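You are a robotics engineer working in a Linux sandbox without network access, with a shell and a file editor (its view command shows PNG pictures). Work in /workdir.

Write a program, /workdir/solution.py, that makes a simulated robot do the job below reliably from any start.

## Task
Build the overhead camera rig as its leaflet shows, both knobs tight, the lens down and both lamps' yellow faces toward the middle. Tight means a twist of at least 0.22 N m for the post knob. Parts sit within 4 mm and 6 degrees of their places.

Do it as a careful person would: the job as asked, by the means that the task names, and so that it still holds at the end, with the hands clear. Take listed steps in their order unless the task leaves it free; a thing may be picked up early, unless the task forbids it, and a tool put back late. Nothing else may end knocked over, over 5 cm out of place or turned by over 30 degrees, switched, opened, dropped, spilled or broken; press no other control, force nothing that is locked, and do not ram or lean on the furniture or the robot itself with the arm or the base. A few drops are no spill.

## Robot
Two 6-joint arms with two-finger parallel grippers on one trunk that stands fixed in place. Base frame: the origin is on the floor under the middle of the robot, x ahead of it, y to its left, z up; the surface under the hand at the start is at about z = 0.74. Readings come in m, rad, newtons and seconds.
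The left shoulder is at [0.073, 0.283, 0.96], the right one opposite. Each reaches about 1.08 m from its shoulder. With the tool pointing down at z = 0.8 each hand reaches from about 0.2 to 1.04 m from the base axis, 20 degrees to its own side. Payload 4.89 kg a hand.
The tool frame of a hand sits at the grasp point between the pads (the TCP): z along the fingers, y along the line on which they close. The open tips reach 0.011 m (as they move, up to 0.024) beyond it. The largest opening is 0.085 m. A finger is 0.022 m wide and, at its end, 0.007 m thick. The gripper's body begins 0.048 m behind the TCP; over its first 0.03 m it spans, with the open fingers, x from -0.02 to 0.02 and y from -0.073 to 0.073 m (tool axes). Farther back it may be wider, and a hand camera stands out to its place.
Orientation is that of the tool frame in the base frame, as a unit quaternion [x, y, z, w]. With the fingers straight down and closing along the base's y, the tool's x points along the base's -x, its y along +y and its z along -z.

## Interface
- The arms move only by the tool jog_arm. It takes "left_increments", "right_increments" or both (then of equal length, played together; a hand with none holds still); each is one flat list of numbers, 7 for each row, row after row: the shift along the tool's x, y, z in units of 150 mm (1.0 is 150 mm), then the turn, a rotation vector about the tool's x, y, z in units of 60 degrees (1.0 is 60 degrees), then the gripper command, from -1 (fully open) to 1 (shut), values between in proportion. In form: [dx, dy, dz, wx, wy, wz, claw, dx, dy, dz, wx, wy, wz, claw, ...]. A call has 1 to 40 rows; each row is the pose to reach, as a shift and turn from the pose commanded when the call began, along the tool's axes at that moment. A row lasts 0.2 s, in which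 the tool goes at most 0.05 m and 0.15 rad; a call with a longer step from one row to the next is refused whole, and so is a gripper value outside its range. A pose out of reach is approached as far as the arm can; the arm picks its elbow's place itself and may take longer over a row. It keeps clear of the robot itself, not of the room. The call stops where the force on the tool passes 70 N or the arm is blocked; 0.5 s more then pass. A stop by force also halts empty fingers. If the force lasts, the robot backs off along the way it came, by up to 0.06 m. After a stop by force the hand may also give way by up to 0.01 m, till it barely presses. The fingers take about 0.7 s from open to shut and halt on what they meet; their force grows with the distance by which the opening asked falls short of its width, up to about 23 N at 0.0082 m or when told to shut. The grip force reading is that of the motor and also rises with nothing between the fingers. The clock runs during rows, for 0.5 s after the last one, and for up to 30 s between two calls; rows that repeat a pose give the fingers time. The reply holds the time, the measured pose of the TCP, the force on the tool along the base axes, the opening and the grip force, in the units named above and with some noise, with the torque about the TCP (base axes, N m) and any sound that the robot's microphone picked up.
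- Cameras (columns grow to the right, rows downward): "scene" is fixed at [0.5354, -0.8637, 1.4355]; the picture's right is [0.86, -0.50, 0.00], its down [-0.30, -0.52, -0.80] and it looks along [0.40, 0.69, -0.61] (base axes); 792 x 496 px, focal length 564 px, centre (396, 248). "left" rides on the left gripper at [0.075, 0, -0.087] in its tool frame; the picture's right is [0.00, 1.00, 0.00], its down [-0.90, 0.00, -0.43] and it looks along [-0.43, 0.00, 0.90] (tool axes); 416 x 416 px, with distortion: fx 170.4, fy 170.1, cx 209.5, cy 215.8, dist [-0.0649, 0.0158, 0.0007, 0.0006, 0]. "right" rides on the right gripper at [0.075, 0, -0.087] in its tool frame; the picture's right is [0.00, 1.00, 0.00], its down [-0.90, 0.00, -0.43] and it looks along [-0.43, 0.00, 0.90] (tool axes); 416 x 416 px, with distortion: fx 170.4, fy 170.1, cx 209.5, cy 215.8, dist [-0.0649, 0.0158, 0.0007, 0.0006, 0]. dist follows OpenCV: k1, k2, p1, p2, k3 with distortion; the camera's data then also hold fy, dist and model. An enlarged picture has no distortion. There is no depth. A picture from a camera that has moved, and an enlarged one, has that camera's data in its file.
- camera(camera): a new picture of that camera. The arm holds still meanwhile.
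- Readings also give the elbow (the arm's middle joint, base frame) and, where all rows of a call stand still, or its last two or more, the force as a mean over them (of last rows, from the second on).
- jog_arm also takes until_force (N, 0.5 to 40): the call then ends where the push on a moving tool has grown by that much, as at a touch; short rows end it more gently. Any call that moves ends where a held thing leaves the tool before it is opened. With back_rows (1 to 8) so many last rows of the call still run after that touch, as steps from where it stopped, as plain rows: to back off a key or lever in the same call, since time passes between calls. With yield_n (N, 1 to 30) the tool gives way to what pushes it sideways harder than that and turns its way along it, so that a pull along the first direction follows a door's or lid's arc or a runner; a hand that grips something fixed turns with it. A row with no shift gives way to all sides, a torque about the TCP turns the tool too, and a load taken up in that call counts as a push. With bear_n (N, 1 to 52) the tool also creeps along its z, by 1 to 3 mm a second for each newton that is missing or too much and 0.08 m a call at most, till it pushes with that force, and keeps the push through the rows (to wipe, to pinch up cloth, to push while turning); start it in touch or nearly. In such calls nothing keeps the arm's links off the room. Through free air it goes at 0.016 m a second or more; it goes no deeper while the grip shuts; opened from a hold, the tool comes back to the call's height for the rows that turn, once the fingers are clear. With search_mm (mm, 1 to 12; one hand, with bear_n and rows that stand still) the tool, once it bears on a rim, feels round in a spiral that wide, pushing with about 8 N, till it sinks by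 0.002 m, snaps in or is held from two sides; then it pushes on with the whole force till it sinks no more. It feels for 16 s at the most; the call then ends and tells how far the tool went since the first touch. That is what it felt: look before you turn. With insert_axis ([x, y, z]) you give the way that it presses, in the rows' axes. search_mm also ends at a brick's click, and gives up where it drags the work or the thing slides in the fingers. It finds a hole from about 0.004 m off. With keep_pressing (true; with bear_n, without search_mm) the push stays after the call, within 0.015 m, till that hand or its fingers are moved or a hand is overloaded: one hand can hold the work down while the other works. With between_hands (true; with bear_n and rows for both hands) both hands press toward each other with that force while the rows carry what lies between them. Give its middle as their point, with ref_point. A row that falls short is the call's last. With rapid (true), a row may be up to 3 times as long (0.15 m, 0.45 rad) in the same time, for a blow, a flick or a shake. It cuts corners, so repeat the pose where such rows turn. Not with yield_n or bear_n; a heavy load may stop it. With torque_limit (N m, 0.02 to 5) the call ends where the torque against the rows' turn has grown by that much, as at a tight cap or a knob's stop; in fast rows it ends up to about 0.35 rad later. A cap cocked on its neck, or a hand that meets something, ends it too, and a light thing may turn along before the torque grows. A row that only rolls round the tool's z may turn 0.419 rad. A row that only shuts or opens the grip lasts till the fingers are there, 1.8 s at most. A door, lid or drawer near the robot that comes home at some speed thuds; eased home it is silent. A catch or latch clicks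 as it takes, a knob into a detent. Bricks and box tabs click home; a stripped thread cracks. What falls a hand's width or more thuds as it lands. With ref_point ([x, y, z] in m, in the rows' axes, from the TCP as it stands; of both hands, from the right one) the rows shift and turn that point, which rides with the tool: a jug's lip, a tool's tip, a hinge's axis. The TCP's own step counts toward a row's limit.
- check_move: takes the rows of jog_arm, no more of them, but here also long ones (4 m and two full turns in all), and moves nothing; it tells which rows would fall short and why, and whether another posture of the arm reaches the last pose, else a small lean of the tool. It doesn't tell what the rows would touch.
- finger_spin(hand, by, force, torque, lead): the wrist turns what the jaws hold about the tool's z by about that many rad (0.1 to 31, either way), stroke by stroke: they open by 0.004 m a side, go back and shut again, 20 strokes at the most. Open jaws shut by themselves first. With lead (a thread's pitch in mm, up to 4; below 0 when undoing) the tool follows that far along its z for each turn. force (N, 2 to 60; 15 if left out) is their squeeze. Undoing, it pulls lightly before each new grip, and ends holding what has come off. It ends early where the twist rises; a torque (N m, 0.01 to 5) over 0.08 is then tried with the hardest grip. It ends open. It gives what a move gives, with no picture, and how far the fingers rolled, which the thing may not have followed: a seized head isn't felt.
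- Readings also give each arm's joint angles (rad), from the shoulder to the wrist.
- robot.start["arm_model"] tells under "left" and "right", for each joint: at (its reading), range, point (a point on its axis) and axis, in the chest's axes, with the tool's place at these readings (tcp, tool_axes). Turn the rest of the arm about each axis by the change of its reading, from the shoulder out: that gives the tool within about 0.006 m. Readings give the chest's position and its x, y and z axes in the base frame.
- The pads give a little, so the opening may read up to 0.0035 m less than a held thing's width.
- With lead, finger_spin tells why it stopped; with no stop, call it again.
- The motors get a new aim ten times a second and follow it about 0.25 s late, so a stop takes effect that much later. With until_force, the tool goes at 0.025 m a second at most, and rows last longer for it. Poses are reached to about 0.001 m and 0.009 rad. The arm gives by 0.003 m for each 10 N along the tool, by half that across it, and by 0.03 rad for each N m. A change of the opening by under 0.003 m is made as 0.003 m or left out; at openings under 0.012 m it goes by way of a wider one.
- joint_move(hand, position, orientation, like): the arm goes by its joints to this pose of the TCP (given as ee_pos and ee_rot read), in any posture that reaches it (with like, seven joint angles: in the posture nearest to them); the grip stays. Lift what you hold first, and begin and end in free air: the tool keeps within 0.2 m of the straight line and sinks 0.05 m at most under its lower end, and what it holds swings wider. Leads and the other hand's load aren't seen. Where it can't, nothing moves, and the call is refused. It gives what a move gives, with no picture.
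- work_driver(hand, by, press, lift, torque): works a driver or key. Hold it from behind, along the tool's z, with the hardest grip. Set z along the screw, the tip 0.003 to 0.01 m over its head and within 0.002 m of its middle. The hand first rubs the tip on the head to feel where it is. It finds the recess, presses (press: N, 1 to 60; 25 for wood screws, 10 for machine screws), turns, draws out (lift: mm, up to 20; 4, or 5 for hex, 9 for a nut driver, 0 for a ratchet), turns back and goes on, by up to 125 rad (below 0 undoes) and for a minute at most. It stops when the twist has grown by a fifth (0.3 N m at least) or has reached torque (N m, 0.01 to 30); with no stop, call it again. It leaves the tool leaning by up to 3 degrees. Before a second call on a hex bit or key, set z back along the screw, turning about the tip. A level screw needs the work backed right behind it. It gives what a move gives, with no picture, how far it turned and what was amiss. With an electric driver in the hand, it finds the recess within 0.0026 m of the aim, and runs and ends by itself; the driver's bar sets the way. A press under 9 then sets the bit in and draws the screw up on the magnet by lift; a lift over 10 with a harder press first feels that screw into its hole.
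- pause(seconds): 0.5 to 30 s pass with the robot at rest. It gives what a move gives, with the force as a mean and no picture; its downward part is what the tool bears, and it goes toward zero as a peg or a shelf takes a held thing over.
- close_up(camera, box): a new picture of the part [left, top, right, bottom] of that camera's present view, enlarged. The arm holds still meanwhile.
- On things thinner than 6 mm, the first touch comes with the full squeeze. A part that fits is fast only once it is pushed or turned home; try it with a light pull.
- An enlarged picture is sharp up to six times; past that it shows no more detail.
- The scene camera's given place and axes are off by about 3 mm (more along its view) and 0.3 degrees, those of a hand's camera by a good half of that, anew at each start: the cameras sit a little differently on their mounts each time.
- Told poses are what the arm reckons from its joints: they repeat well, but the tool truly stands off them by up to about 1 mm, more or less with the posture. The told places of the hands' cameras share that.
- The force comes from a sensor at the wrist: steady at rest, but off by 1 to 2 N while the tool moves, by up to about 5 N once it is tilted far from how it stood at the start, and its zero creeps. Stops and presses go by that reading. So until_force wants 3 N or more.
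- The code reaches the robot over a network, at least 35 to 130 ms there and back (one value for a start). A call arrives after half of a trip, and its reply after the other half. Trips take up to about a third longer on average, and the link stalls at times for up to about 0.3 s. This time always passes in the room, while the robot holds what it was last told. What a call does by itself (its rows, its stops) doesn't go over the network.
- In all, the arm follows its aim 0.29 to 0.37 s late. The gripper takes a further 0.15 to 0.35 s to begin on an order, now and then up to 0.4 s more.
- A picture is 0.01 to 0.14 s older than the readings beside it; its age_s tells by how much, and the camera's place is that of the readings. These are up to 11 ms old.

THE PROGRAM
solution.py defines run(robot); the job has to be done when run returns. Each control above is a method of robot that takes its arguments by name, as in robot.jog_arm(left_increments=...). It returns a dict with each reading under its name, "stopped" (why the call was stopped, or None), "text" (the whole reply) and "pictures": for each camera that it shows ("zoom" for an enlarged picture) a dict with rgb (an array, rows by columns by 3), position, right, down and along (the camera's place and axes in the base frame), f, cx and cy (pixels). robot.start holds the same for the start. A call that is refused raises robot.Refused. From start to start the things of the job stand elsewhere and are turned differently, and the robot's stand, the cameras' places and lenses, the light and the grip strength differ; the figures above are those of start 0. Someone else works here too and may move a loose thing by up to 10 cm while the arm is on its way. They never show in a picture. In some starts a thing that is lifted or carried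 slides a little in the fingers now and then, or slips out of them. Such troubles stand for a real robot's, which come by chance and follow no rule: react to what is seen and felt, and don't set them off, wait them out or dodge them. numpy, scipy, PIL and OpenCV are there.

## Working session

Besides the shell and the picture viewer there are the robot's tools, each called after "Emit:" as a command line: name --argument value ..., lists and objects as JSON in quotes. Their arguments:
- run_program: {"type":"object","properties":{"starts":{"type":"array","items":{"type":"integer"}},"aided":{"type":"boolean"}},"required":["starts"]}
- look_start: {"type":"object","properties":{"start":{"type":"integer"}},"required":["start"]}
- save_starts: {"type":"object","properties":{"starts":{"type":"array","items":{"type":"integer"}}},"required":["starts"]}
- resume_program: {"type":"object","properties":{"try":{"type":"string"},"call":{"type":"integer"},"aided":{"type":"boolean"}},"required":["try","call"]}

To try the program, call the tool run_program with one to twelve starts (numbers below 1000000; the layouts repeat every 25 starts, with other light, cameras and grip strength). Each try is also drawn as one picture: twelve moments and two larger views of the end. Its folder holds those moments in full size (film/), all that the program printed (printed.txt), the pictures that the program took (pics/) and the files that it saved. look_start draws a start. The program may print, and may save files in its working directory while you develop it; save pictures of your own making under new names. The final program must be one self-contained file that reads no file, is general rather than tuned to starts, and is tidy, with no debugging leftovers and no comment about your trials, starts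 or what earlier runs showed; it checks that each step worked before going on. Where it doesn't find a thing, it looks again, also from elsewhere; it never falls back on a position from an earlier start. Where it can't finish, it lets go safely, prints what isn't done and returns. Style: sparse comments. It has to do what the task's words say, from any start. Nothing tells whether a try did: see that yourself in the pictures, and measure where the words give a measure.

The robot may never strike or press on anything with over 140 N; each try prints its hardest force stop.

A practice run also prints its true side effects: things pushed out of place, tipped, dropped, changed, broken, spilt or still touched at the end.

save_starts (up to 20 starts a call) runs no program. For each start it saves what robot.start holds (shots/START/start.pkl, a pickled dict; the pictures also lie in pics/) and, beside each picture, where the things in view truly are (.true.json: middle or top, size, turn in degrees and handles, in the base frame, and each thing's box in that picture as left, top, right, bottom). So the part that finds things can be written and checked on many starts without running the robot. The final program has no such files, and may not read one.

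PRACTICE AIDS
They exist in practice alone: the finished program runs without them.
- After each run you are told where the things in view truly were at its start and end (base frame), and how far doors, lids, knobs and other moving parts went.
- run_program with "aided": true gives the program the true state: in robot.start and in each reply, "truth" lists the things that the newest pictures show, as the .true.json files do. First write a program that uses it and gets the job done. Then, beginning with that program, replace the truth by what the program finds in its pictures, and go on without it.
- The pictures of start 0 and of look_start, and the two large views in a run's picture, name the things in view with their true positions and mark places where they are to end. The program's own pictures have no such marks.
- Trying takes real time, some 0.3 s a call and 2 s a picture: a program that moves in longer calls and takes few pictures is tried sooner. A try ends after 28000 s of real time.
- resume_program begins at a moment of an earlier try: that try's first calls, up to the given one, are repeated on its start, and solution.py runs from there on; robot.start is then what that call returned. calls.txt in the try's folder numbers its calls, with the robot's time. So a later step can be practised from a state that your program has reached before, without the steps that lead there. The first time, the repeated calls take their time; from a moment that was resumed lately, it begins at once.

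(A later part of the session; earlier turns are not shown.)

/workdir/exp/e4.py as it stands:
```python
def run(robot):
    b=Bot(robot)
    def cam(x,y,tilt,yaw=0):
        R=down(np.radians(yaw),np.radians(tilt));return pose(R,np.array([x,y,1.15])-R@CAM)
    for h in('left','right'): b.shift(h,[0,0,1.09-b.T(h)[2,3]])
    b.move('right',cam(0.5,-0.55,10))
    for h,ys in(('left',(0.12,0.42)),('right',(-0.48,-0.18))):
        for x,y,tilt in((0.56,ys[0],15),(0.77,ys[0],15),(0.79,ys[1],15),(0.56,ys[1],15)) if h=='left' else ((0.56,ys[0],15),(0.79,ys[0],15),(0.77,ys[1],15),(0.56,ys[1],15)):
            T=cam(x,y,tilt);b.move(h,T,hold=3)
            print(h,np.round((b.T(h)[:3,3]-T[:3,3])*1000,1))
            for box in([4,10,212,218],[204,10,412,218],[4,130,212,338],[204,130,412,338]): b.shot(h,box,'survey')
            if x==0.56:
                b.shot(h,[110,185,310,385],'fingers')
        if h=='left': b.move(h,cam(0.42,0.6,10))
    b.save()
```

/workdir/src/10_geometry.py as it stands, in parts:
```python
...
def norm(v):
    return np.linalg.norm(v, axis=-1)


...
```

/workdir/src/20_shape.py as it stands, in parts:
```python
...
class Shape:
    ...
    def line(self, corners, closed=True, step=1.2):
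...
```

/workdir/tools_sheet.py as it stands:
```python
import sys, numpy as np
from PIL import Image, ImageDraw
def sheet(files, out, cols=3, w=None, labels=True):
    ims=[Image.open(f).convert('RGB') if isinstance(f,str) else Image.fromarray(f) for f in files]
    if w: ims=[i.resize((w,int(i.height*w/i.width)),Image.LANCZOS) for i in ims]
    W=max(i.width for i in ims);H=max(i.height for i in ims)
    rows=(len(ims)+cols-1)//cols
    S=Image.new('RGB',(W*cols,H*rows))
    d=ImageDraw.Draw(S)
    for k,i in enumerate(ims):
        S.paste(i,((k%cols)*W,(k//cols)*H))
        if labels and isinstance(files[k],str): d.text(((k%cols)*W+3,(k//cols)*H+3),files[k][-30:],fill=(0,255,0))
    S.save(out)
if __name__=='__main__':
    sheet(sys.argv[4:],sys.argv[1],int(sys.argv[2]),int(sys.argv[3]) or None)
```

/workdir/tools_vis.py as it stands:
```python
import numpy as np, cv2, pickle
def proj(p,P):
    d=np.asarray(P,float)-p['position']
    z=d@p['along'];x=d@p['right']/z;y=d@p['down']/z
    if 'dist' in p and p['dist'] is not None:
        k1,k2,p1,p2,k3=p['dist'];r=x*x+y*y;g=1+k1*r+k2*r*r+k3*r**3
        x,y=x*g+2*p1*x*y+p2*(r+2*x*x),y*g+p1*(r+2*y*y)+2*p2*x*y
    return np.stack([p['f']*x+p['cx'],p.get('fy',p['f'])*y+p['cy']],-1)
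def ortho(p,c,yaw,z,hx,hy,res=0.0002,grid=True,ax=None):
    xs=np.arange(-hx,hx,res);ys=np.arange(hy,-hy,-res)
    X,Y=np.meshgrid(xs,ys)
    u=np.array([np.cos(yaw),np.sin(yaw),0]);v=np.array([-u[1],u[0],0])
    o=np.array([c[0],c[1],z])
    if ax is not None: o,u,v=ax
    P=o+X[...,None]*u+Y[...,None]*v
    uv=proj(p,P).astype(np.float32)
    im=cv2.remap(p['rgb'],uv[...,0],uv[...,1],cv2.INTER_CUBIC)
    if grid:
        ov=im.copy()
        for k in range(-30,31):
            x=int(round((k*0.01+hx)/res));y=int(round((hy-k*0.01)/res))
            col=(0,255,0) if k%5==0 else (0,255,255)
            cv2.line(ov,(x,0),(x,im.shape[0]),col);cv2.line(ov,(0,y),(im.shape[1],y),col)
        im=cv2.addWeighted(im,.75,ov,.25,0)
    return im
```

Emit:
run_program --starts '[0,1,2,3,4,5,6,7,8,9,10,11]'

```text
start 0: the program ran to its end; ended at 30 s after 48 calls; force stops 0; side effects: none; picture: runs/006_start0/film.png
truly, at the start (base frame, m): rig base middle [0.876, -0.072, 0.76], turned -85.0 degrees; prop dish middle [1.042, -0.393, 0.756], turned 117.0 degrees; cross bar middle [0.734, -0.086, 0.754], turned -91.0 degrees; square post middle [0.822, 0.334, 0.75], turned -91.0 degrees; camera cradle middle [0.806, -0.387, 0.75], turned -137.0 degrees; pocket camera middle [0.671, -0.353, 0.766], turned -86.0 degrees; diffuser hood middle [0.778, 0.182, 0.756], turned -72.0 degrees; microphone middle [0.662, -0.257, 0.773], turned 29.0 degrees; video lamp middle [0.666, 0.125, 0.781], turned 129.0 degrees; microphone windscreen middle [0.851, -0.515, 0.761], turned -100.0 degrees; diffuser hood middle [0.666, 0.022, 0.756], turned -81.0 degrees; square post middle [0.76, 0.268, 0.75], turned -78.0 degrees; video lamp middle [0.773, 0.418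, 0.781], turned -16.0 degrees; post knob middle [1.044, -0.184, 0.75], turned -145.0 degrees; post knob middle [1.08, -0.495, 0.75], turned 119.0 degrees; chili relish pot middle [0.677, 0.51, 0.758], turned -90.0 degrees
truly, at the end (base frame, m): rig base middle [0.876, -0.072, 0.76], turned -85.0 degrees; prop dish middle [1.042, -0.393, 0.756], turned 117.0 degrees; cross bar middle [0.734, -0.086, 0.754], turned -91.0 degrees; square post middle [0.822, 0.334, 0.75], turned -91.0 degrees; camera cradle middle [0.806, -0.387, 0.75], turned -137.0 degrees; pocket camera middle [0.671, -0.353, 0.766], turned -86.0 degrees; diffuser hood middle [0.778, 0.182, 0.756], turned -72.0 degrees; microphone middle [0.662, -0.257, 0.773], turned 29.0 degrees; video lamp middle [0.666, 0.125, 0.781], turned 129.0 degrees; microphone windscreen middle [0.851, -0.515, 0.761], turned -100.0 degrees; diffuser hood middle [0.666, 0.022, 0.756], turned -81.0 degrees; square post middle [0.76, 0.268, 0.75], turned -78.0 degrees; video lamp middle [0.773, 0.418, 0.781], turned -16.0 degrees; post knob middle [1.044, -0.184, 0.75], turned -145.0 degrees; post knob middle [1.08, -0.495, 0.75], turned 119.0 degrees; artichoke fritter middle [0.677, 0.61, 0.758], turned -114.0 degrees
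left [0.1 0.1 0. ]
left [ 0.  -1.   0.1]
left [0.2 0.  0.3]
left [-0.1 -0.2 -0.3]
right [-0.2  0.3 -0.5]
right [-0.3  0.  -0.4]
right [ 0.6 -0.5 -0.4]
right [0.  0.9 1. ]

start 1: the program ran to its end; ended at 30 s after 48 calls; force stops 0; side effects: none; picture: runs/006_start1/film.png
truly, at the start (base frame, m): rig base middle [0.862, -0.082, 0.76], turned -88.0 degrees; prop dish middle [1.064, -0.208, 0.756], turned 28.0 degrees; cross bar middle [0.677, -0.067, 0.754], turned -81.0 degrees; square post middle [0.74, 0.336, 0.75], turned -89.0 degrees; camera cradle middle [0.864, -0.378, 0.75], turned 40.0 degrees; pocket camera middle [0.68, -0.329, 0.766], turned 123.0 degrees; diffuser hood middle [0.673, 0.408, 0.756], turned 70.0 degrees; microphone middle [0.739, -0.51, 0.773], turned -148.0 degrees; video lamp middle [0.672, 0.239, 0.781], turned -118.0 degrees; microphone windscreen middle [0.712, -0.426, 0.761], turned 52.0 degrees; diffuser hood middle [0.871, 0.146, 0.756], turned -144.0 degrees; square post middle [0.831, 0.246, 0.75], turned -91.0 degrees; video lamp middle [0.927, 0.388, 0.781], turned -121.0 degrees; post knob middle [1.075, -0.318, 0.75], turned 174.0 degrees; post knob middle [1.085, -0.4, 0.75], turned -178.0 degrees; chili relish pot middle [0.677, 0.51, 0.758], turned -90.0 degrees
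truly, at the end (base frame, m): rig base middle [0.862, -0.082, 0.76], turned -88.0 degrees; prop dish middle [1.064, -0.208, 0.756], turned 28.0 degrees; cross bar middle [0.677, -0.067, 0.754], turned -81.0 degrees; square post middle [0.74, 0.336, 0.75], turned -89.0 degrees; camera cradle middle [0.864, -0.378, 0.75], turned 40.0 degrees; pocket camera middle [0.68, -0.329, 0.766], turned 123.0 degrees; diffuser hood middle [0.673, 0.408, 0.756], turned 70.0 degrees; microphone middle [0.739, -0.51, 0.773], turned -148.0 degrees; video lamp middle [0.672, 0.239, 0.781], turned -118.0 degrees; microphone windscreen middle [0.712, -0.426, 0.761], turned 52.0 degrees; diffuser hood middle [0.871, 0.146, 0.756], turned -144.0 degrees; square post middle [0.831, 0.246, 0.75], turned -91.0 degrees; video lamp middle [0.927, 0.388, 0.781], turned -121.0 degrees; post knob middle [1.075, -0.318, 0.75], turned 174.0 degrees; post knob middle [1.085, -0.4, 0.75], turned -178.0 degrees; artichoke fritter middle [0.677, 0.61, 0.758], turned -114.0 degrees
left [ 0.1  0.3 -0.8]
left [-0.8  1.5  0.9]
left [-0.5 -0.8  0.9]
left [-0.2  1.2 -1.2]
right [0.5 0.4 0.5]
right [ 0.  -0.2 -0.9]
right [-0.9  0.1 -0.2]
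right [-0.2 -0.7  0.3]

start 2: the program ran to its end; ended at 28 s after 48 calls; force stops 0; side effects: none; picture: runs/006_start2/film.png
truly, at the start (base frame, m): rig base middle [0.879, -0.161, 0.76], turned -83.0 degrees; prop dish middle [1.092, -0.409, 0.756], turned -77.0 degrees; cross bar middle [0.703, -0.081, 0.754], turned -91.0 degrees; square post middle [0.795, 0.219, 0.75], turned -88.0 degrees; camera cradle middle [0.761, -0.437, 0.75], turned -86.0 degrees; pocket camera middle [0.907, -0.428, 0.766], turned 102.0 degrees; diffuser hood middle [0.944, 0.195, 0.756], turned 174.0 degrees; microphone middle [0.743, -0.328, 0.773], turned 75.0 degrees; video lamp middle [0.928, 0.066, 0.781], turned 104.0 degrees; microphone windscreen middle [0.686, -0.433, 0.761], turned 5.0 degrees; diffuser hood middle [0.786, 0.291, 0.756], turned -91.0 degrees; square post middle [0.793, 0.175, 0.75], turned -90.0 degrees; video lamp middle [0.801, 0.121, 0.781], turned -149.0 degrees; post knob middle [1.079, -0.317, 0.75], turned 93.0 degrees; post knob middle [0.894, -0.536, 0.75], turned -29.0 degrees; chili relish pot middle [0.677, 0.41, 0.758], turned -90.0 degrees
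truly, at the end (base frame, m): rig base middle [0.879, -0.161, 0.76], turned -83.0 degrees; prop dish middle [1.092, -0.409, 0.756], turned -77.0 degrees; cross bar middle [0.703, -0.081, 0.754], turned -91.0 degrees; square post middle [0.795, 0.219, 0.75], turned -88.0 degrees; camera cradle middle [0.761, -0.437, 0.75], turned -86.0 degrees; pocket camera middle [0.907, -0.428, 0.766], turned 102.0 degrees; diffuser hood middle [0.944, 0.195, 0.756], turned 174.0 degrees; microphone middle [0.743, -0.328, 0.773], turned 75.0 degrees; video lamp middle [0.928, 0.066, 0.781], turned 104.0 degrees; microphone windscreen middle [0.686, -0.433, 0.761], turned 5.0 degrees; diffuser hood middle [0.786, 0.291, 0.756], turned -91.0 degrees; square post middle [0.793, 0.175, 0.75], turned -90.0 degrees; video lamp middle [0.801, 0.121, 0.781], turned -149.0 degrees; post knob middle [1.079, -0.317, 0.75], turned 93.0 degrees; post knob middle [0.894, -0.536, 0.75], turned -29.0 degrees; artichoke fritter middle [0.677, 0.58, 0.758], turned -73.0 degrees
left [-0.2  0.2 -0.3]
left [-0.8 -0.2  0.3]
left [0.8 0.4 0.2]
left [ 0.  -0.1  0.3]
right [-0.5  0.3 -0.1]
right [-0.4  0.3 -0.1]
right [ 0.5 -0.3  0. ]
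right [-0.5  0.5 -0.7]

start 3: the program ran to its end; ended at 29 s after 48 calls; force stops 0; side effects: none; picture: runs/006_start3/film.png
truly, at the start (base frame, m): rig base middle [0.888, -0.088, 0.76], turned -88.0 degrees; prop dish middle [0.95, -0.479, 0.756], turned -5.0 degrees; cross bar middle [0.69, -0.113, 0.754], turned -87.0 degrees; square post middle [0.75, 0.34, 0.75], turned -73.0 degrees; camera cradle middle [0.771, -0.352, 0.75], turned -88.0 degrees; pocket camera middle [0.706, -0.482, 0.766], turned -163.0 degrees; diffuser hood middle [0.93, 0.176, 0.756], turned 6.0 degrees; microphone middle [0.675, -0.337, 0.773], turned 77.0 degrees; video lamp middle [0.701, 0.128, 0.781], turned 58.0 degrees; microphone windscreen middle [0.903, -0.313, 0.761], turned 55.0 degrees; diffuser hood middle [0.706, 0.432, 0.756], turned 68.0 degrees; square post middle [0.815, 0.263, 0.75], turned -90.0 degrees; video lamp middle [0.814, 0.189, 0.781], turned 11.0 degrees; post knob middle [1.066, -0.363, 0.75], turned 25.0 degrees; post knob middle [1.012, -0.281, 0.75], turned 12.0 degrees
truly, at the end (base frame, m): rig base middle [0.888, -0.088, 0.76], turned -88.0 degrees; prop dish middle [0.95, -0.479, 0.756], turned -5.0 degrees; cross bar middle [0.69, -0.113, 0.754], turned -87.0 degrees; square post middle [0.75, 0.34, 0.75], turned -73.0 degrees; camera cradle middle [0.771, -0.352, 0.75], turned -88.0 degrees; pocket camera middle [0.706, -0.482, 0.766], turned -163.0 degrees; diffuser hood middle [0.93, 0.176, 0.756], turned 6.0 degrees; microphone middle [0.675, -0.337, 0.773], turned 77.0 degrees; video lamp middle [0.701, 0.128, 0.781], turned 58.0 degrees; microphone windscreen middle [0.903, -0.313, 0.761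], turned 55.0 degrees; diffuser hood middle [0.706, 0.432, 0.756], turned 68.0 degrees; square post middle [0.815, 0.263, 0.75], turned -90.0 degrees; video lamp middle [0.814, 0.189, 0.781], turned 11.0 degrees; post knob middle [1.066, -0.363, 0.75], turned 25.0 degrees; post knob middle [1.012, -0.281, 0.75], turned 12.0 degrees; artichoke fritter middle [0.677, 0.61, 0.758], turned -114.0 degrees
left [-0.3  0.1 -0.3]
left [ 0.1 -0.9 -0.7]
left [ 0.1 -0.1  0.1]
left [-0.1 -0.6  0. ]
right [ 0.5 -0.8  0.4]
right [-0.9 -0.1  0.8]
right [-1.5 -0.2 -0.7]
right [ 0.5 -0.7  1.3]

start 4: the program ran to its end; ended at 29 s after 48 calls; force stops 0; side effects: none; picture: runs/006_start4/film.png
truly, at the start (base frame, m): rig base middle [0.861, -0.143, 0.76], turned -88.0 degrees; prop dish middle [1.06, -0.554, 0.756], turned 98.0 degrees; cross bar middle [0.723, -0.25, 0.754], turned -90.0 degrees; square post middle [0.888, 0.265, 0.75], turned -56.0 degrees; camera cradle middle [1.046, -0.271, 0.75], turned -43.0 degrees; pocket camera middle [0.931, -0.477, 0.766], turned -20.0 degrees; diffuser hood middle [0.667, 0.088, 0.756], turned -175.0 degrees; microphone middle [0.73, -0.542, 0.773], turned 18.0 degrees; video lamp middle [0.749, 0.269, 0.781], turned -45.0 degrees; microphone windscreen middle [0.639, -0.248, 0.761], turned -178.0 degrees; diffuser hood middle [0.893, 0.128, 0.756], turned 69.0 degrees; square post middle [0.732, 0.161, 0.75], turned -85.0 degrees; video lamp middle [0.666, -0.048, 0.781], turned -88.0 degrees; post knob middle [0.9, -0.387, 0.75], turned 17.0 degrees; post knob middle [0.828, -0.446, 0.75], turned 16.0 degrees; creamy sauce pot middle [0.767, 0.41, 0.758], turned -90.0 degrees
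truly, at the end (base frame, m): rig base middle [0.861, -0.143, 0.76], turned -88.0 degrees; prop dish middle [1.06, -0.554, 0.756], turned 98.0 degrees; cross bar middle [0.723, -0.25, 0.754], turned -90.0 degrees; square post middle [0.888, 0.265, 0.75], turned -56.0 degrees; camera cradle middle [1.046, -0.271, 0.75], turned -43.0 degrees; pocket camera middle [0.931, -0.477, 0.766], turned -20.0 degrees; diffuser hood middle [0.667, 0.088, 0.756], turned -175.0 degrees; microphone middle [0.73, -0.542, 0.773], turned 18.0 degrees; video lamp middle [0.749, 0.269, 0.781], turned -45.0 degrees; microphone windscreen middle [0.639, -0.248, 0.761], turned -178.0 degrees; diffuser hood middle [0.893, 0.128, 0.756], turned 69.0 degrees; square post middle [0.732, 0.161, 0.75], turned -85.0 degrees; video lamp middle [0.666, -0.048, 0.781], turned -88.0 degrees; post knob middle [0.9, -0.387, 0.75], turned 17.0 degrees; post knob middle [0.828, -0.446, 0.75], turned 16.0 degrees; artichoke fritter middle [0.677, 0.58, 0.758], turned -73.0 degrees
left [ 0.1  0.4 -0.1]
left [ 0.  -0.5  0.9]
left [ 1.1  0.2 -0.1]
left [0.1 0.  0.3]
right [ 0.  -0.7  0.9]
right [-0.2  0.2 -1.3]
right [-1.  -0.2  0.3]
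right [-0.2 -0.2  0. ]

start 5: the program ran to its end; ended at 28 s after 48 calls; force stops 0; side effects: none; picture: runs/006_start5/film.png
truly, at the start (base frame, m): rig base middle [0.845, -0.041, 0.76], turned -94.0 degrees; prop dish middle [0.951, -0.301, 0.756], turned -174.0 degrees; cross bar middle [0.707, -0.075, 0.754], turned -90.0 degrees; square post middle [0.758, 0.368, 0.75], turned -120.0 degrees; camera cradle middle [0.802, -0.436, 0.75], turned 98.0 degrees; pocket camera middle [0.697, -0.345, 0.766], turned 157.0 degrees; diffuser hood middle [0.997, -0.126, 0.756], turned 18.0 degrees; microphone middle [0.919, -0.432, 0.773], turned -92.0 degrees; video lamp middle [0.719, 0.196, 0.781], turned 3.0 degrees; microphone windscreen middle [1.018, -0.432, 0.761], turned 0.0 degrees; diffuser hood middle [0.638, 0.12, 0.756], turned 101.0 degrees; square post middle [0.812, 0.27, 0.75], turned -95.0 degrees; video lamp middle [0.894, 0.186, 0.781], turned 179.0 degrees; post knob middle [0.71, -0.473, 0.75], turned 81.0 degrees; post knob middle [0.814, -0.273, 0.75], turned -120.0 degrees; chili relish pot middle [0.677, 0.51, 0.758], turned -90.0 degrees
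truly, at the end (base frame, m): rig base middle [0.845, -0.041, 0.76], turned -94.0 degrees; prop dish middle [0.951, -0.301, 0.756], turned -174.0 degrees; cross bar middle [0.707, -0.075, 0.754], turned -90.0 degrees; square post middle [0.758, 0.368, 0.75], turned -120.0 degrees; camera cradle middle [0.802, -0.436, 0.75], turned 98.0 degrees; pocket camera middle [0.697, -0.345, 0.766], turned 157.0 degrees; diffuser hood middle [0.997, -0.126, 0.756], turned 18.0 degrees; microphone middle [0.919, -0.432, 0.773], turned -92.0 degrees; video lamp middle [0.719, 0.196, 0.781], turned 3.0 degrees; microphone windscreen middle [1.018, -0.432, 0.761], turned 0.0 degrees; diffuser hood middle [0.638, 0.12, 0.756], turned 101.0 degrees; square post middle [0.812, 0.27, 0.75], turned -95.0 degrees; video lamp middle [0.894, 0.186, 0.781], turned 179.0 degrees; post knob middle [0.71, -0.473, 0.75], turned 81.0 degrees; post knob middle [0.814, -0.273, 0.75], turned -120.0 degrees; artichoke fritter middle [0.677, 0.61, 0.758], turned -114.0 degrees
left [ 0.   0.6 -0.5]
left [-0.3 -1.1  0.6]
left [-0.3  0.2 -0.5]
left [-0.2  0.7  0.3]
right [ 0.   0.2 -0.4]
right [-0.5  0.4 -0.1]
right [ 0.8 -0.1 -0.6]
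right [ 0.4 -0.2  0.4]

start 6: the program ran to its end; ended at 30 s after 48 calls; force stops 0; side effects: none; picture: runs/006_start6/film.png
truly, at the start (base frame, m): rig base middle [0.859, -0.135, 0.76], turned -85.0 degrees; prop dish middle [0.91, -0.393, 0.756], turned -157.0 degrees; cross bar middle [0.707, -0.175, 0.754], turned -90.0 degrees; square post middle [0.772, 0.24, 0.75], turned -84.0 degrees; camera cradle middle [0.793, -0.426, 0.75], turned -93.0 degrees; pocket camera middle [0.683, -0.436, 0.766], turned 58.0 degrees; diffuser hood middle [0.936, 0.311, 0.756], turned -86.0 degrees; microphone middle [0.649, -0.178, 0.773], turned -124.0 degrees; video lamp middle [0.709, 0.087, 0.781], turned -97.0 degrees; microphone windscreen middle [0.882, -0.552, 0.761], turned 139.0 degrees; diffuser hood middle [0.925, 0.125, 0.756], turned 135.0 degrees; square post middle [0.778, 0.191, 0.75], turned -89.0 degrees; video lamp middle [0.926, 0.21, 0.781], turned -51.0 degrees; post knob middle [0.646, -0.572, 0.75], turned 10.0 degrees; post knob middle [0.968, -0.595, 0.75], turned -122.0 degrees; chili relish pot middle [0.677, 0.41, 0.758], turned -90.0 degrees
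truly, at the end (base frame, m): rig base middle [0.859, -0.135, 0.76], turned -85.0 degrees; prop dish middle [0.91, -0.393, 0.756], turned -157.0 degrees; cross bar middle [0.707, -0.175, 0.754], turned -90.0 degrees; square post middle [0.772, 0.24, 0.75], turned -84.0 degrees; camera cradle middle [0.793, -0.426, 0.75], turned -93.0 degrees; pocket camera middle [0.683, -0.436, 0.766], turned 58.0 degrees; diffuser hood middle [0.936, 0.311, 0.756], turned -86.0 degrees; microphone middle [0.649, -0.178, 0.773], turned -124.0 degrees; video lamp middle [0.709, 0.087, 0.781], turned -97.0 degrees; microphone windscreen middle [0.882, -0.552, 0.761], turned 139.0 degrees; diffuser hood middle [0.925, 0.125, 0.756], turned 135.0 degrees; square post middle [0.778, 0.191, 0.75], turned -89.0 degrees; video lamp middle [0.926, 0.21, 0.781], turned -51.0 degrees; post knob middle [0.646, -0.572, 0.75], turned 10.0 degrees; post knob middle [0.968, -0.595, 0.75], turned -122.0 degrees; artichoke fritter middle [0.677, 0.58, 0.758], turned -73.0 degrees
left [ 0.1 -0.2 -0.2]
left [-0.2  0.2 -0.2]
left [-0.5 -0.7  1.3]
left [-0.8 -0.5 -0.1]
right [0.1 0.1 0.4]
right [-0.4 -0.3 -0.1]
right [-0.9  0.  -1.5]
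right [-0.3  0.1 -0.3]

start 7: the program ran to its end; ended at 32 s after 48 calls; force stops 0; side effects: none; picture: runs/006_start7/film.png
truly, at the start (base frame, m): rig base middle [0.834, -0.083, 0.76], turned -84.0 degrees; prop dish middle [1.005, -0.367, 0.756], turned -73.0 degrees; cross bar middle [0.707, -0.075, 0.754], turned -90.0 degrees; square post middle [0.725, 0.345, 0.75], turned -81.0 degrees; camera cradle middle [1.058, -0.186, 0.75], turned 128.0 degrees; pocket camera middle [0.78, -0.396, 0.766], turned 19.0 degrees; diffuser hood middle [0.859, 0.35, 0.756], turned -102.0 degrees; microphone middle [0.921, -0.348, 0.773], turned 90.0 degrees; video lamp middle [0.64, -0.021, 0.781], turned 167.0 degrees; microphone windscreen middle [0.667, -0.352, 0.761], turned 77.0 degrees; diffuser hood middle [0.779, 0.158, 0.756], turned 1.0 degrees; square post middle [0.909, 0.246, 0.75], turned -72.0 degrees; video lamp middle [0.671, 0.253, 0.781], turned -137.0 degrees; post knob middle [0.884, -0.408, 0.75], turned 159.0 degrees; post knob middle [0.82, -0.49, 0.75], turned 23.0 degrees; chili relish pot middle [0.677, 0.51, 0.758], turned -90.0 degrees
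truly, at the end (base frame, m): rig base middle [0.834, -0.083, 0.76], turned -84.0 degrees; prop dish middle [1.005, -0.367, 0.756], turned -73.0 degrees; cross bar middle [0.707, -0.075, 0.754], turned -90.0 degrees; square post middle [0.725, 0.345, 0.75], turned -81.0 degrees; camera cradle middle [1.058, -0.186, 0.75], turned 128.0 degrees; pocket camera middle [0.78, -0.396, 0.766], turned 19.0 degrees; diffuser hood middle [0.859, 0.35, 0.756], turned -102.0 degrees; microphone middle [0.921, -0.348, 0.773], turned 90.0 degrees; video lamp middle [0.64, -0.021, 0.781], turned 167.0 degrees; microphone windscreen middle [0.667, -0.352, 0.761], turned 77.0 degrees; diffuser hood middle [0.779, 0.158, 0.756], turned 1.0 degrees; square post middle [0.909, 0.246, 0.75], turned -72.0 degrees; video lamp middle [0.671, 0.253, 0.781], turned -137.0 degrees; post knob middle [0.884, -0.408, 0.75], turned 159.0 degrees; post knob middle [0.82, -0.49, 0.75], turned 23.0 degrees; artichoke fritter middle [0.677, 0.61, 0.758], turned -114.0 degrees
left [ 0.3  0.2 -0.1]
left [-0.7  0.2  0.1]
left [-1.3  0.   0.1]
left [ 0.2  0.8 -0.8]
right [-0.3 -0.1 -0.7]
right [0.1 1.2 0.3]
right [ 0.  -0.5 -0.2]
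right [-0.1 -0.6 -0.2]

start 8: the program ran to its end; ended at 29 s after 48 calls; force stops 0; side effects: none; picture: runs/006_start8/film.png
truly, at the start (base frame, m): rig base middle [0.861, -0.026, 0.76], turned -95.0 degrees; prop dish middle [1.076, -0.112, 0.756], turned 25.0 degrees; cross bar middle [0.707, -0.109, 0.754], turned -89.0 degrees; square post middle [0.791, 0.326, 0.75], turned -95.0 degrees; camera cradle middle [0.862, -0.3, 0.75], turned -117.0 degrees; pocket camera middle [0.631, -0.201, 0.766], turned 93.0 degrees; diffuser hood middle [0.944, 0.264, 0.756], turned 58.0 degrees; microphone middle [0.701, -0.389, 0.773], turned 24.0 degrees; video lamp middle [0.711, 0.154, 0.781], turned 37.0 degrees; microphone windscreen middle [0.914, -0.42, 0.761], turned 178.0 degrees; diffuser hood middle [0.8, 0.392, 0.756], turned 12.0 degrees; square post middle [0.803, 0.232, 0.75], turned -87.0 degrees; video lamp middle [0.644, 0.256, 0.781], turned -144.0 degrees; post knob middle [0.803, -0.418, 0.75], turned 85.0 degrees; post knob middle [1.034, -0.231, 0.75], turned -97.0 degrees; chili relish pot middle [0.677, 0.51, 0.758], turned -90.0 degrees
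truly, at the end (base frame, m): rig base middle [0.861, -0.026, 0.76], turned -95.0 degrees; prop dish middle [1.076, -0.112, 0.756], turned 25.0 degrees; cross bar middle [0.707, -0.109, 0.754], turned -89.0 degrees; square post middle [0.791, 0.326, 0.75], turned -95.0 degrees; camera cradle middle [0.862, -0.3, 0.75], turned -117.0 degrees; pocket camera middle [0.631, -0.201, 0.766], turned 93.0 degrees; diffuser hood middle [0.944, 0.264, 0.756], turned 58.0 degrees; microphone middle [0.701, -0.389, 0.773], turned 24.0 degrees; video lamp middle [0.711, 0.154, 0.781], turned 37.0 degrees; microphone windscreen middle [0.914, -0.42, 0.761], turned 178.0 degrees; diffuser hood middle [0.8, 0.392, 0.756], turned 12.0 degrees; square post middle [0.803, 0.232, 0.75], turned -87.0 degrees; video lamp middle [0.644, 0.256, 0.781], turned -144.0 degrees; post knob middle [0.803, -0.418, 0.75], turned 85.0 degrees; post knob middle [1.034, -0.231, 0.75], turned -97.0 degrees; artichoke fritter middle [0.677, 0.61, 0.758], turned -114.0 degrees
left [-0.1  0.3 -0.1]
left [ 0.1 -0.5 -0.1]
left [ 1.  -0.4  0.3]
left [-0.3 -0.8 -0.8]
right [-0.6 -0.8 -0.8]
right [-0.7 -0.5  0.9]
right [-0.1  0.  -0.8]
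right [ 0.2 -0.7 -0.8]

start 9: the program ran to its end; ended at 31 s after 48 calls; force stops 0; side effects: none; picture: runs/006_start9/film.png
truly, at the start (base frame, m): rig base middle [0.857, -0.075, 0.76], turned -90.0 degrees; prop dish middle [0.931, -0.322, 0.756], turned -9.0 degrees; cross bar middle [0.733, -0.066, 0.754], turned -86.0 degrees; square post middle [0.791, 0.316, 0.75], turned -88.0 degrees; camera cradle middle [0.825, -0.371, 0.75], turned -96.0 degrees; pocket camera middle [0.685, -0.387, 0.766], turned 149.0 degrees; diffuser hood middle [0.76, 0.405, 0.756], turned 25.0 degrees; microphone middle [0.68, -0.479, 0.773], turned -105.0 degrees; video lamp middle [0.64, -0.054, 0.781], turned -121.0 degrees; microphone windscreen middle [1.042, -0.348, 0.761], turned -142.0 degrees; diffuser hood middle [0.649, 0.032, 0.756], turned 163.0 degrees; square post middle [0.741, 0.2, 0.75], turned -58.0 degrees; video lamp middle [0.907, 0.173, 0.781], turned -82.0 degrees; post knob middle [1.024, -0.457, 0.75], turned 24.0 degrees; post knob middle [0.993, -0.21, 0.75], turned 24.0 degrees; chili relish pot middle [0.677, 0.51, 0.758], turned -90.0 degrees
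truly, at the end (base frame, m): rig base middle [0.857, -0.075, 0.76], turned -90.0 degrees; prop dish middle [0.931, -0.322, 0.756], turned -9.0 degrees; cross bar middle [0.733, -0.066, 0.754], turned -86.0 degrees; square post middle [0.791, 0.316, 0.75], turned -88.0 degrees; camera cradle middle [0.825, -0.371, 0.75], turned -96.0 degrees; pocket camera middle [0.685, -0.387, 0.766], turned 149.0 degrees; diffuser hood middle [0.76, 0.405, 0.756], turned 25.0 degrees; microphone middle [0.68, -0.479, 0.773], turned -105.0 degrees; video lamp middle [0.64, -0.054, 0.781], turned -121.0 degrees; microphone windscreen middle [1.042, -0.348, 0.761], turned -142.0 degrees; diffuser hood middle [0.649, 0.032, 0.756], turned 163.0 degrees; square post middle [0.741, 0.2, 0.75], turned -58.0 degrees; video lamp middle [0.907, 0.173, 0.781], turned -82.0 degrees; post knob middle [1.024, -0.457, 0.75], turned 24.0 degrees; post knob middle [0.993, -0.21, 0.75], turned 24.0 degrees; artichoke fritter middle [0.677, 0.61, 0.758], turned -114.0 degrees
left [0. 0. 0.]
left [-0.5  0.5 -0.1]
left [0.2 0.1 1.4]
left [-0.1 -0.6  0.7]
right [ 0.3 -0.3  0. ]
right [-0.6  0.5  0.3]
right [-1.  -0.2 -0.2]
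right [0.  0.3 0.8]

start 10: the program ran to its end; ended at 31 s after 48 calls; force stops 0; side effects: none; picture: runs/006_start10/film.png
truly, at the start (base frame, m): rig base middle [0.858, -0.068, 0.76], turned -91.0 degrees; prop dish middle [0.806, -0.315, 0.756], turned -171.0 degrees; cross bar middle [0.715, -0.043, 0.754], turned -90.0 degrees; square post middle [0.719, 0.36, 0.75], turned -100.0 degrees; camera cradle middle [1.032, -0.143, 0.75], turned -36.0 degrees; pocket camera middle [0.671, -0.341, 0.766], turned -49.0 degrees; diffuser hood middle [0.88, 0.299, 0.756], turned 86.0 degrees; microphone middle [1.014, -0.37, 0.773], turned -95.0 degrees; video lamp middle [0.922, 0.176, 0.781], turned -27.0 degrees; microphone windscreen middle [0.953, -0.496, 0.761], turned 130.0 degrees; diffuser hood middle [0.739, 0.187, 0.756], turned 160.0 degrees; square post middle [0.746, 0.28, 0.75], turned -83.0 degrees; video lamp middle [0.646, -0.104, 0.781], turned 82.0 degrees; post knob middle [0.924, -0.339, 0.75], turned 14.0 degrees; post knob middle [0.732, -0.463, 0.75], turned -113.0 degrees; chili relish pot middle [0.677, 0.51, 0.758], turned -90.0 degrees
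truly, at the end (base frame, m): rig base middle [0.858, -0.068, 0.76], turned -91.0 degrees; prop dish middle [0.806, -0.315, 0.756], turned -171.0 degrees; cross bar middle [0.715, -0.043, 0.754], turned -90.0 degrees; square post middle [0.719, 0.36, 0.75], turned -100.0 degrees; camera cradle middle [1.032, -0.143, 0.75], turned -36.0 degrees; pocket camera middle [0.671, -0.341, 0.766], turned -49.0 degrees; diffuser hood middle [0.88, 0.299, 0.756], turned 86.0 degrees; microphone middle [1.014, -0.37, 0.773], turned -95.0 degrees; video lamp middle [0.922, 0.176, 0.781], turned -27.0 degrees; microphone windscreen middle [0.953, -0.496, 0.761], turned 130.0 degrees; diffuser hood middle [0.739, 0.187, 0.756], turned 160.0 degrees; square post middle [0.746, 0.28, 0.75], turned -83.0 degrees; video lamp middle [0.646, -0.104, 0.781], turned 82.0 degrees; post knob middle [0.924, -0.339, 0.75], turned 14.0 degrees; post knob middle [0.732, -0.463, 0.75], turned -113.0 degrees; artichoke fritter middle [0.677, 0.61, 0.758], turned -114.0 degrees
left [-0.2  0.2  0.3]
left [-0.1  1.3 -1.3]
left [-0.7 -0.7  0.7]
left [ 0.5 -1.  -1. ]
right [ 0.7 -0.2  0.1]
right [-0.9 -0.7 -1.6]
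right [0.6 0.3 0.9]
right [-0.6 -0.9 -0.2]

start 11: the program ran to its end; ended at 30 s after 48 calls; force stops 0; side effects: none; picture: runs/006_start11/film.png
truly, at the start (base frame, m): rig base middle [1.008, -0.102, 0.76], turned 179.0 degrees; prop dish middle [0.965, -0.277, 0.756], turned -164.0 degrees; cross bar middle [0.708, -0.035, 0.754], turned -80.0 degrees; square post middle [0.806, 0.37, 0.75], turned -91.0 degrees; camera cradle middle [0.787, -0.305, 0.75], turned -90.0 degrees; pocket camera middle [0.689, -0.293, 0.766], turned 48.0 degrees; diffuser hood middle [0.907, 0.226, 0.756], turned 69.0 degrees; microphone middle [0.668, -0.393, 0.773], turned 64.0 degrees; video lamp middle [0.668, 0.255, 0.781], turned -161.0 degrees; microphone windscreen middle [0.891, -0.388, 0.761], turned 122.0 degrees; diffuser hood middle [0.884, 0.089, 0.756], turned -85.0 degrees; square post middle [0.858, 0.292, 0.75], turned -94.0 degrees; video lamp middle [0.937, 0.426, 0.781], turned -125.0 degrees; post knob middle [0.865, -0.235, 0.75], turned -48.0 degrees; post knob middle [1.067, -0.255, 0.75], turned 81.0 degrees
truly, at the end (base frame, m): rig base middle [1.008, -0.102, 0.76], turned 179.0 degrees; prop dish middle [0.965, -0.277, 0.756], turned -164.0 degrees; cross bar middle [0.708, -0.035, 0.754], turned -80.0 degrees; square post middle [0.806, 0.37, 0.75], turned -91.0 degrees; camera cradle middle [0.787, -0.305, 0.75], turned -90.0 degrees; pocket camera middle [0.689, -0.293, 0.766], turned 48.0 degrees; diffuser hood middle [0.907, 0.226, 0.756], turned 69.0 degrees; microphone middle [0.668, -0.393, 0.773], turned 64.0 degrees; video lamp middle [0.668, 0.255, 0.781], turned -161.0 degrees; microphone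 windscreen middle [0.891, -0.388, 0.761], turned 122.0 degrees; diffuser hood middle [0.884, 0.089, 0.756], turned -85.0 degrees; square post middle [0.858, 0.292, 0.75], turned -94.0 degrees; video lamp middle [0.937, 0.426, 0.781], turned -125.0 degrees; post knob middle [0.865, -0.235, 0.75], turned -48.0 degrees; post knob middle [1.067, -0.255, 0.75], turned 81.0 degrees; chili relish pot middle [0.677, 0.56, 0.758], turned -90.0 degrees
left [-0.1 -0.1 -0.2]
left [-0.3 -0.2 -0.4]
left [ 1.8 -0.1  0.7]
left [-0.6 -0.6  0. ]
right [ 0.5 -0.5  0. ]
right [-0.1 -0.5 -0.4]
right [-1.   0.6 -1.2]
right [ 0.1 -0.3  0.3]
```

```bash
cd /workdir; ls runs; du -sh runs; df -h . | tail -1
```

```text
002_start0
003_start0
004_start0
005_start0
006_start0
006_start1
006_start10
006_start11
006_start2
006_start3
006_start4
006_start5
006_start6
006_start7
006_start8
006_start9
477M	runs
/dev/vda        252G  1.9G   80G   3% /
```

```bash
cd /workdir
cat > dev_mosaic.py <<'EOF'
import pickle, numpy as np, cv2, sys
from tools_vis import proj
from tools_sheet import sheet
ims=[]
for s in map(int,sys.argv[1:]):
    L=[p for p in pickle.load(open(f'runs/006_start{s}/log.pkl','rb')) if p['tag']=='survey']
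    xs=np.arange(1.35,0.52,-0.002);ys=np.arange(0.75,-0.75,-0.002)
    Yg,Xg=np.meshgrid(ys,xs);P=np.dstack([Xg,Yg,np.full_like(Xg,.74)])
    best=np.full(Xg.shape,9.);out=np.zeros(Xg.shape+(3,),np.uint8)
    for p in L:
        uv=proj(p,P).astype(np.float32);im=cv2.remap(p['rgb'],uv[...,0],uv[...,1],cv2.INTER_LINEAR)
        loc=(P-p['position']);v=(loc@p['down'])/(loc@p['along']);u=(loc@p['right'])/(loc@p['along'])
        ok=(uv>1).all(-1)&(uv<414).all(-1)&(loc@p['along']>0)&((v<0.1)|((abs(u)<.25)&(v<.6)))
        d=np.where(ok,np.linalg.norm(loc,axis=-1),9);m=d<best;out[m]=im[m];best[m]=d[m]
    for x in (0.6,1.0,1.2): cv2.line(out,(0,int((1.35-x)/.002)),(12,int((1.35-x)/.002)),(0,255,0))
    ims.append(out)
sheet(ims,'pics/a.png',3,660)
EOF
python3 dev_mosaic.py 0 1 2 3 4 5 6 7 8 9 10 11
```

```text
(no output)
```

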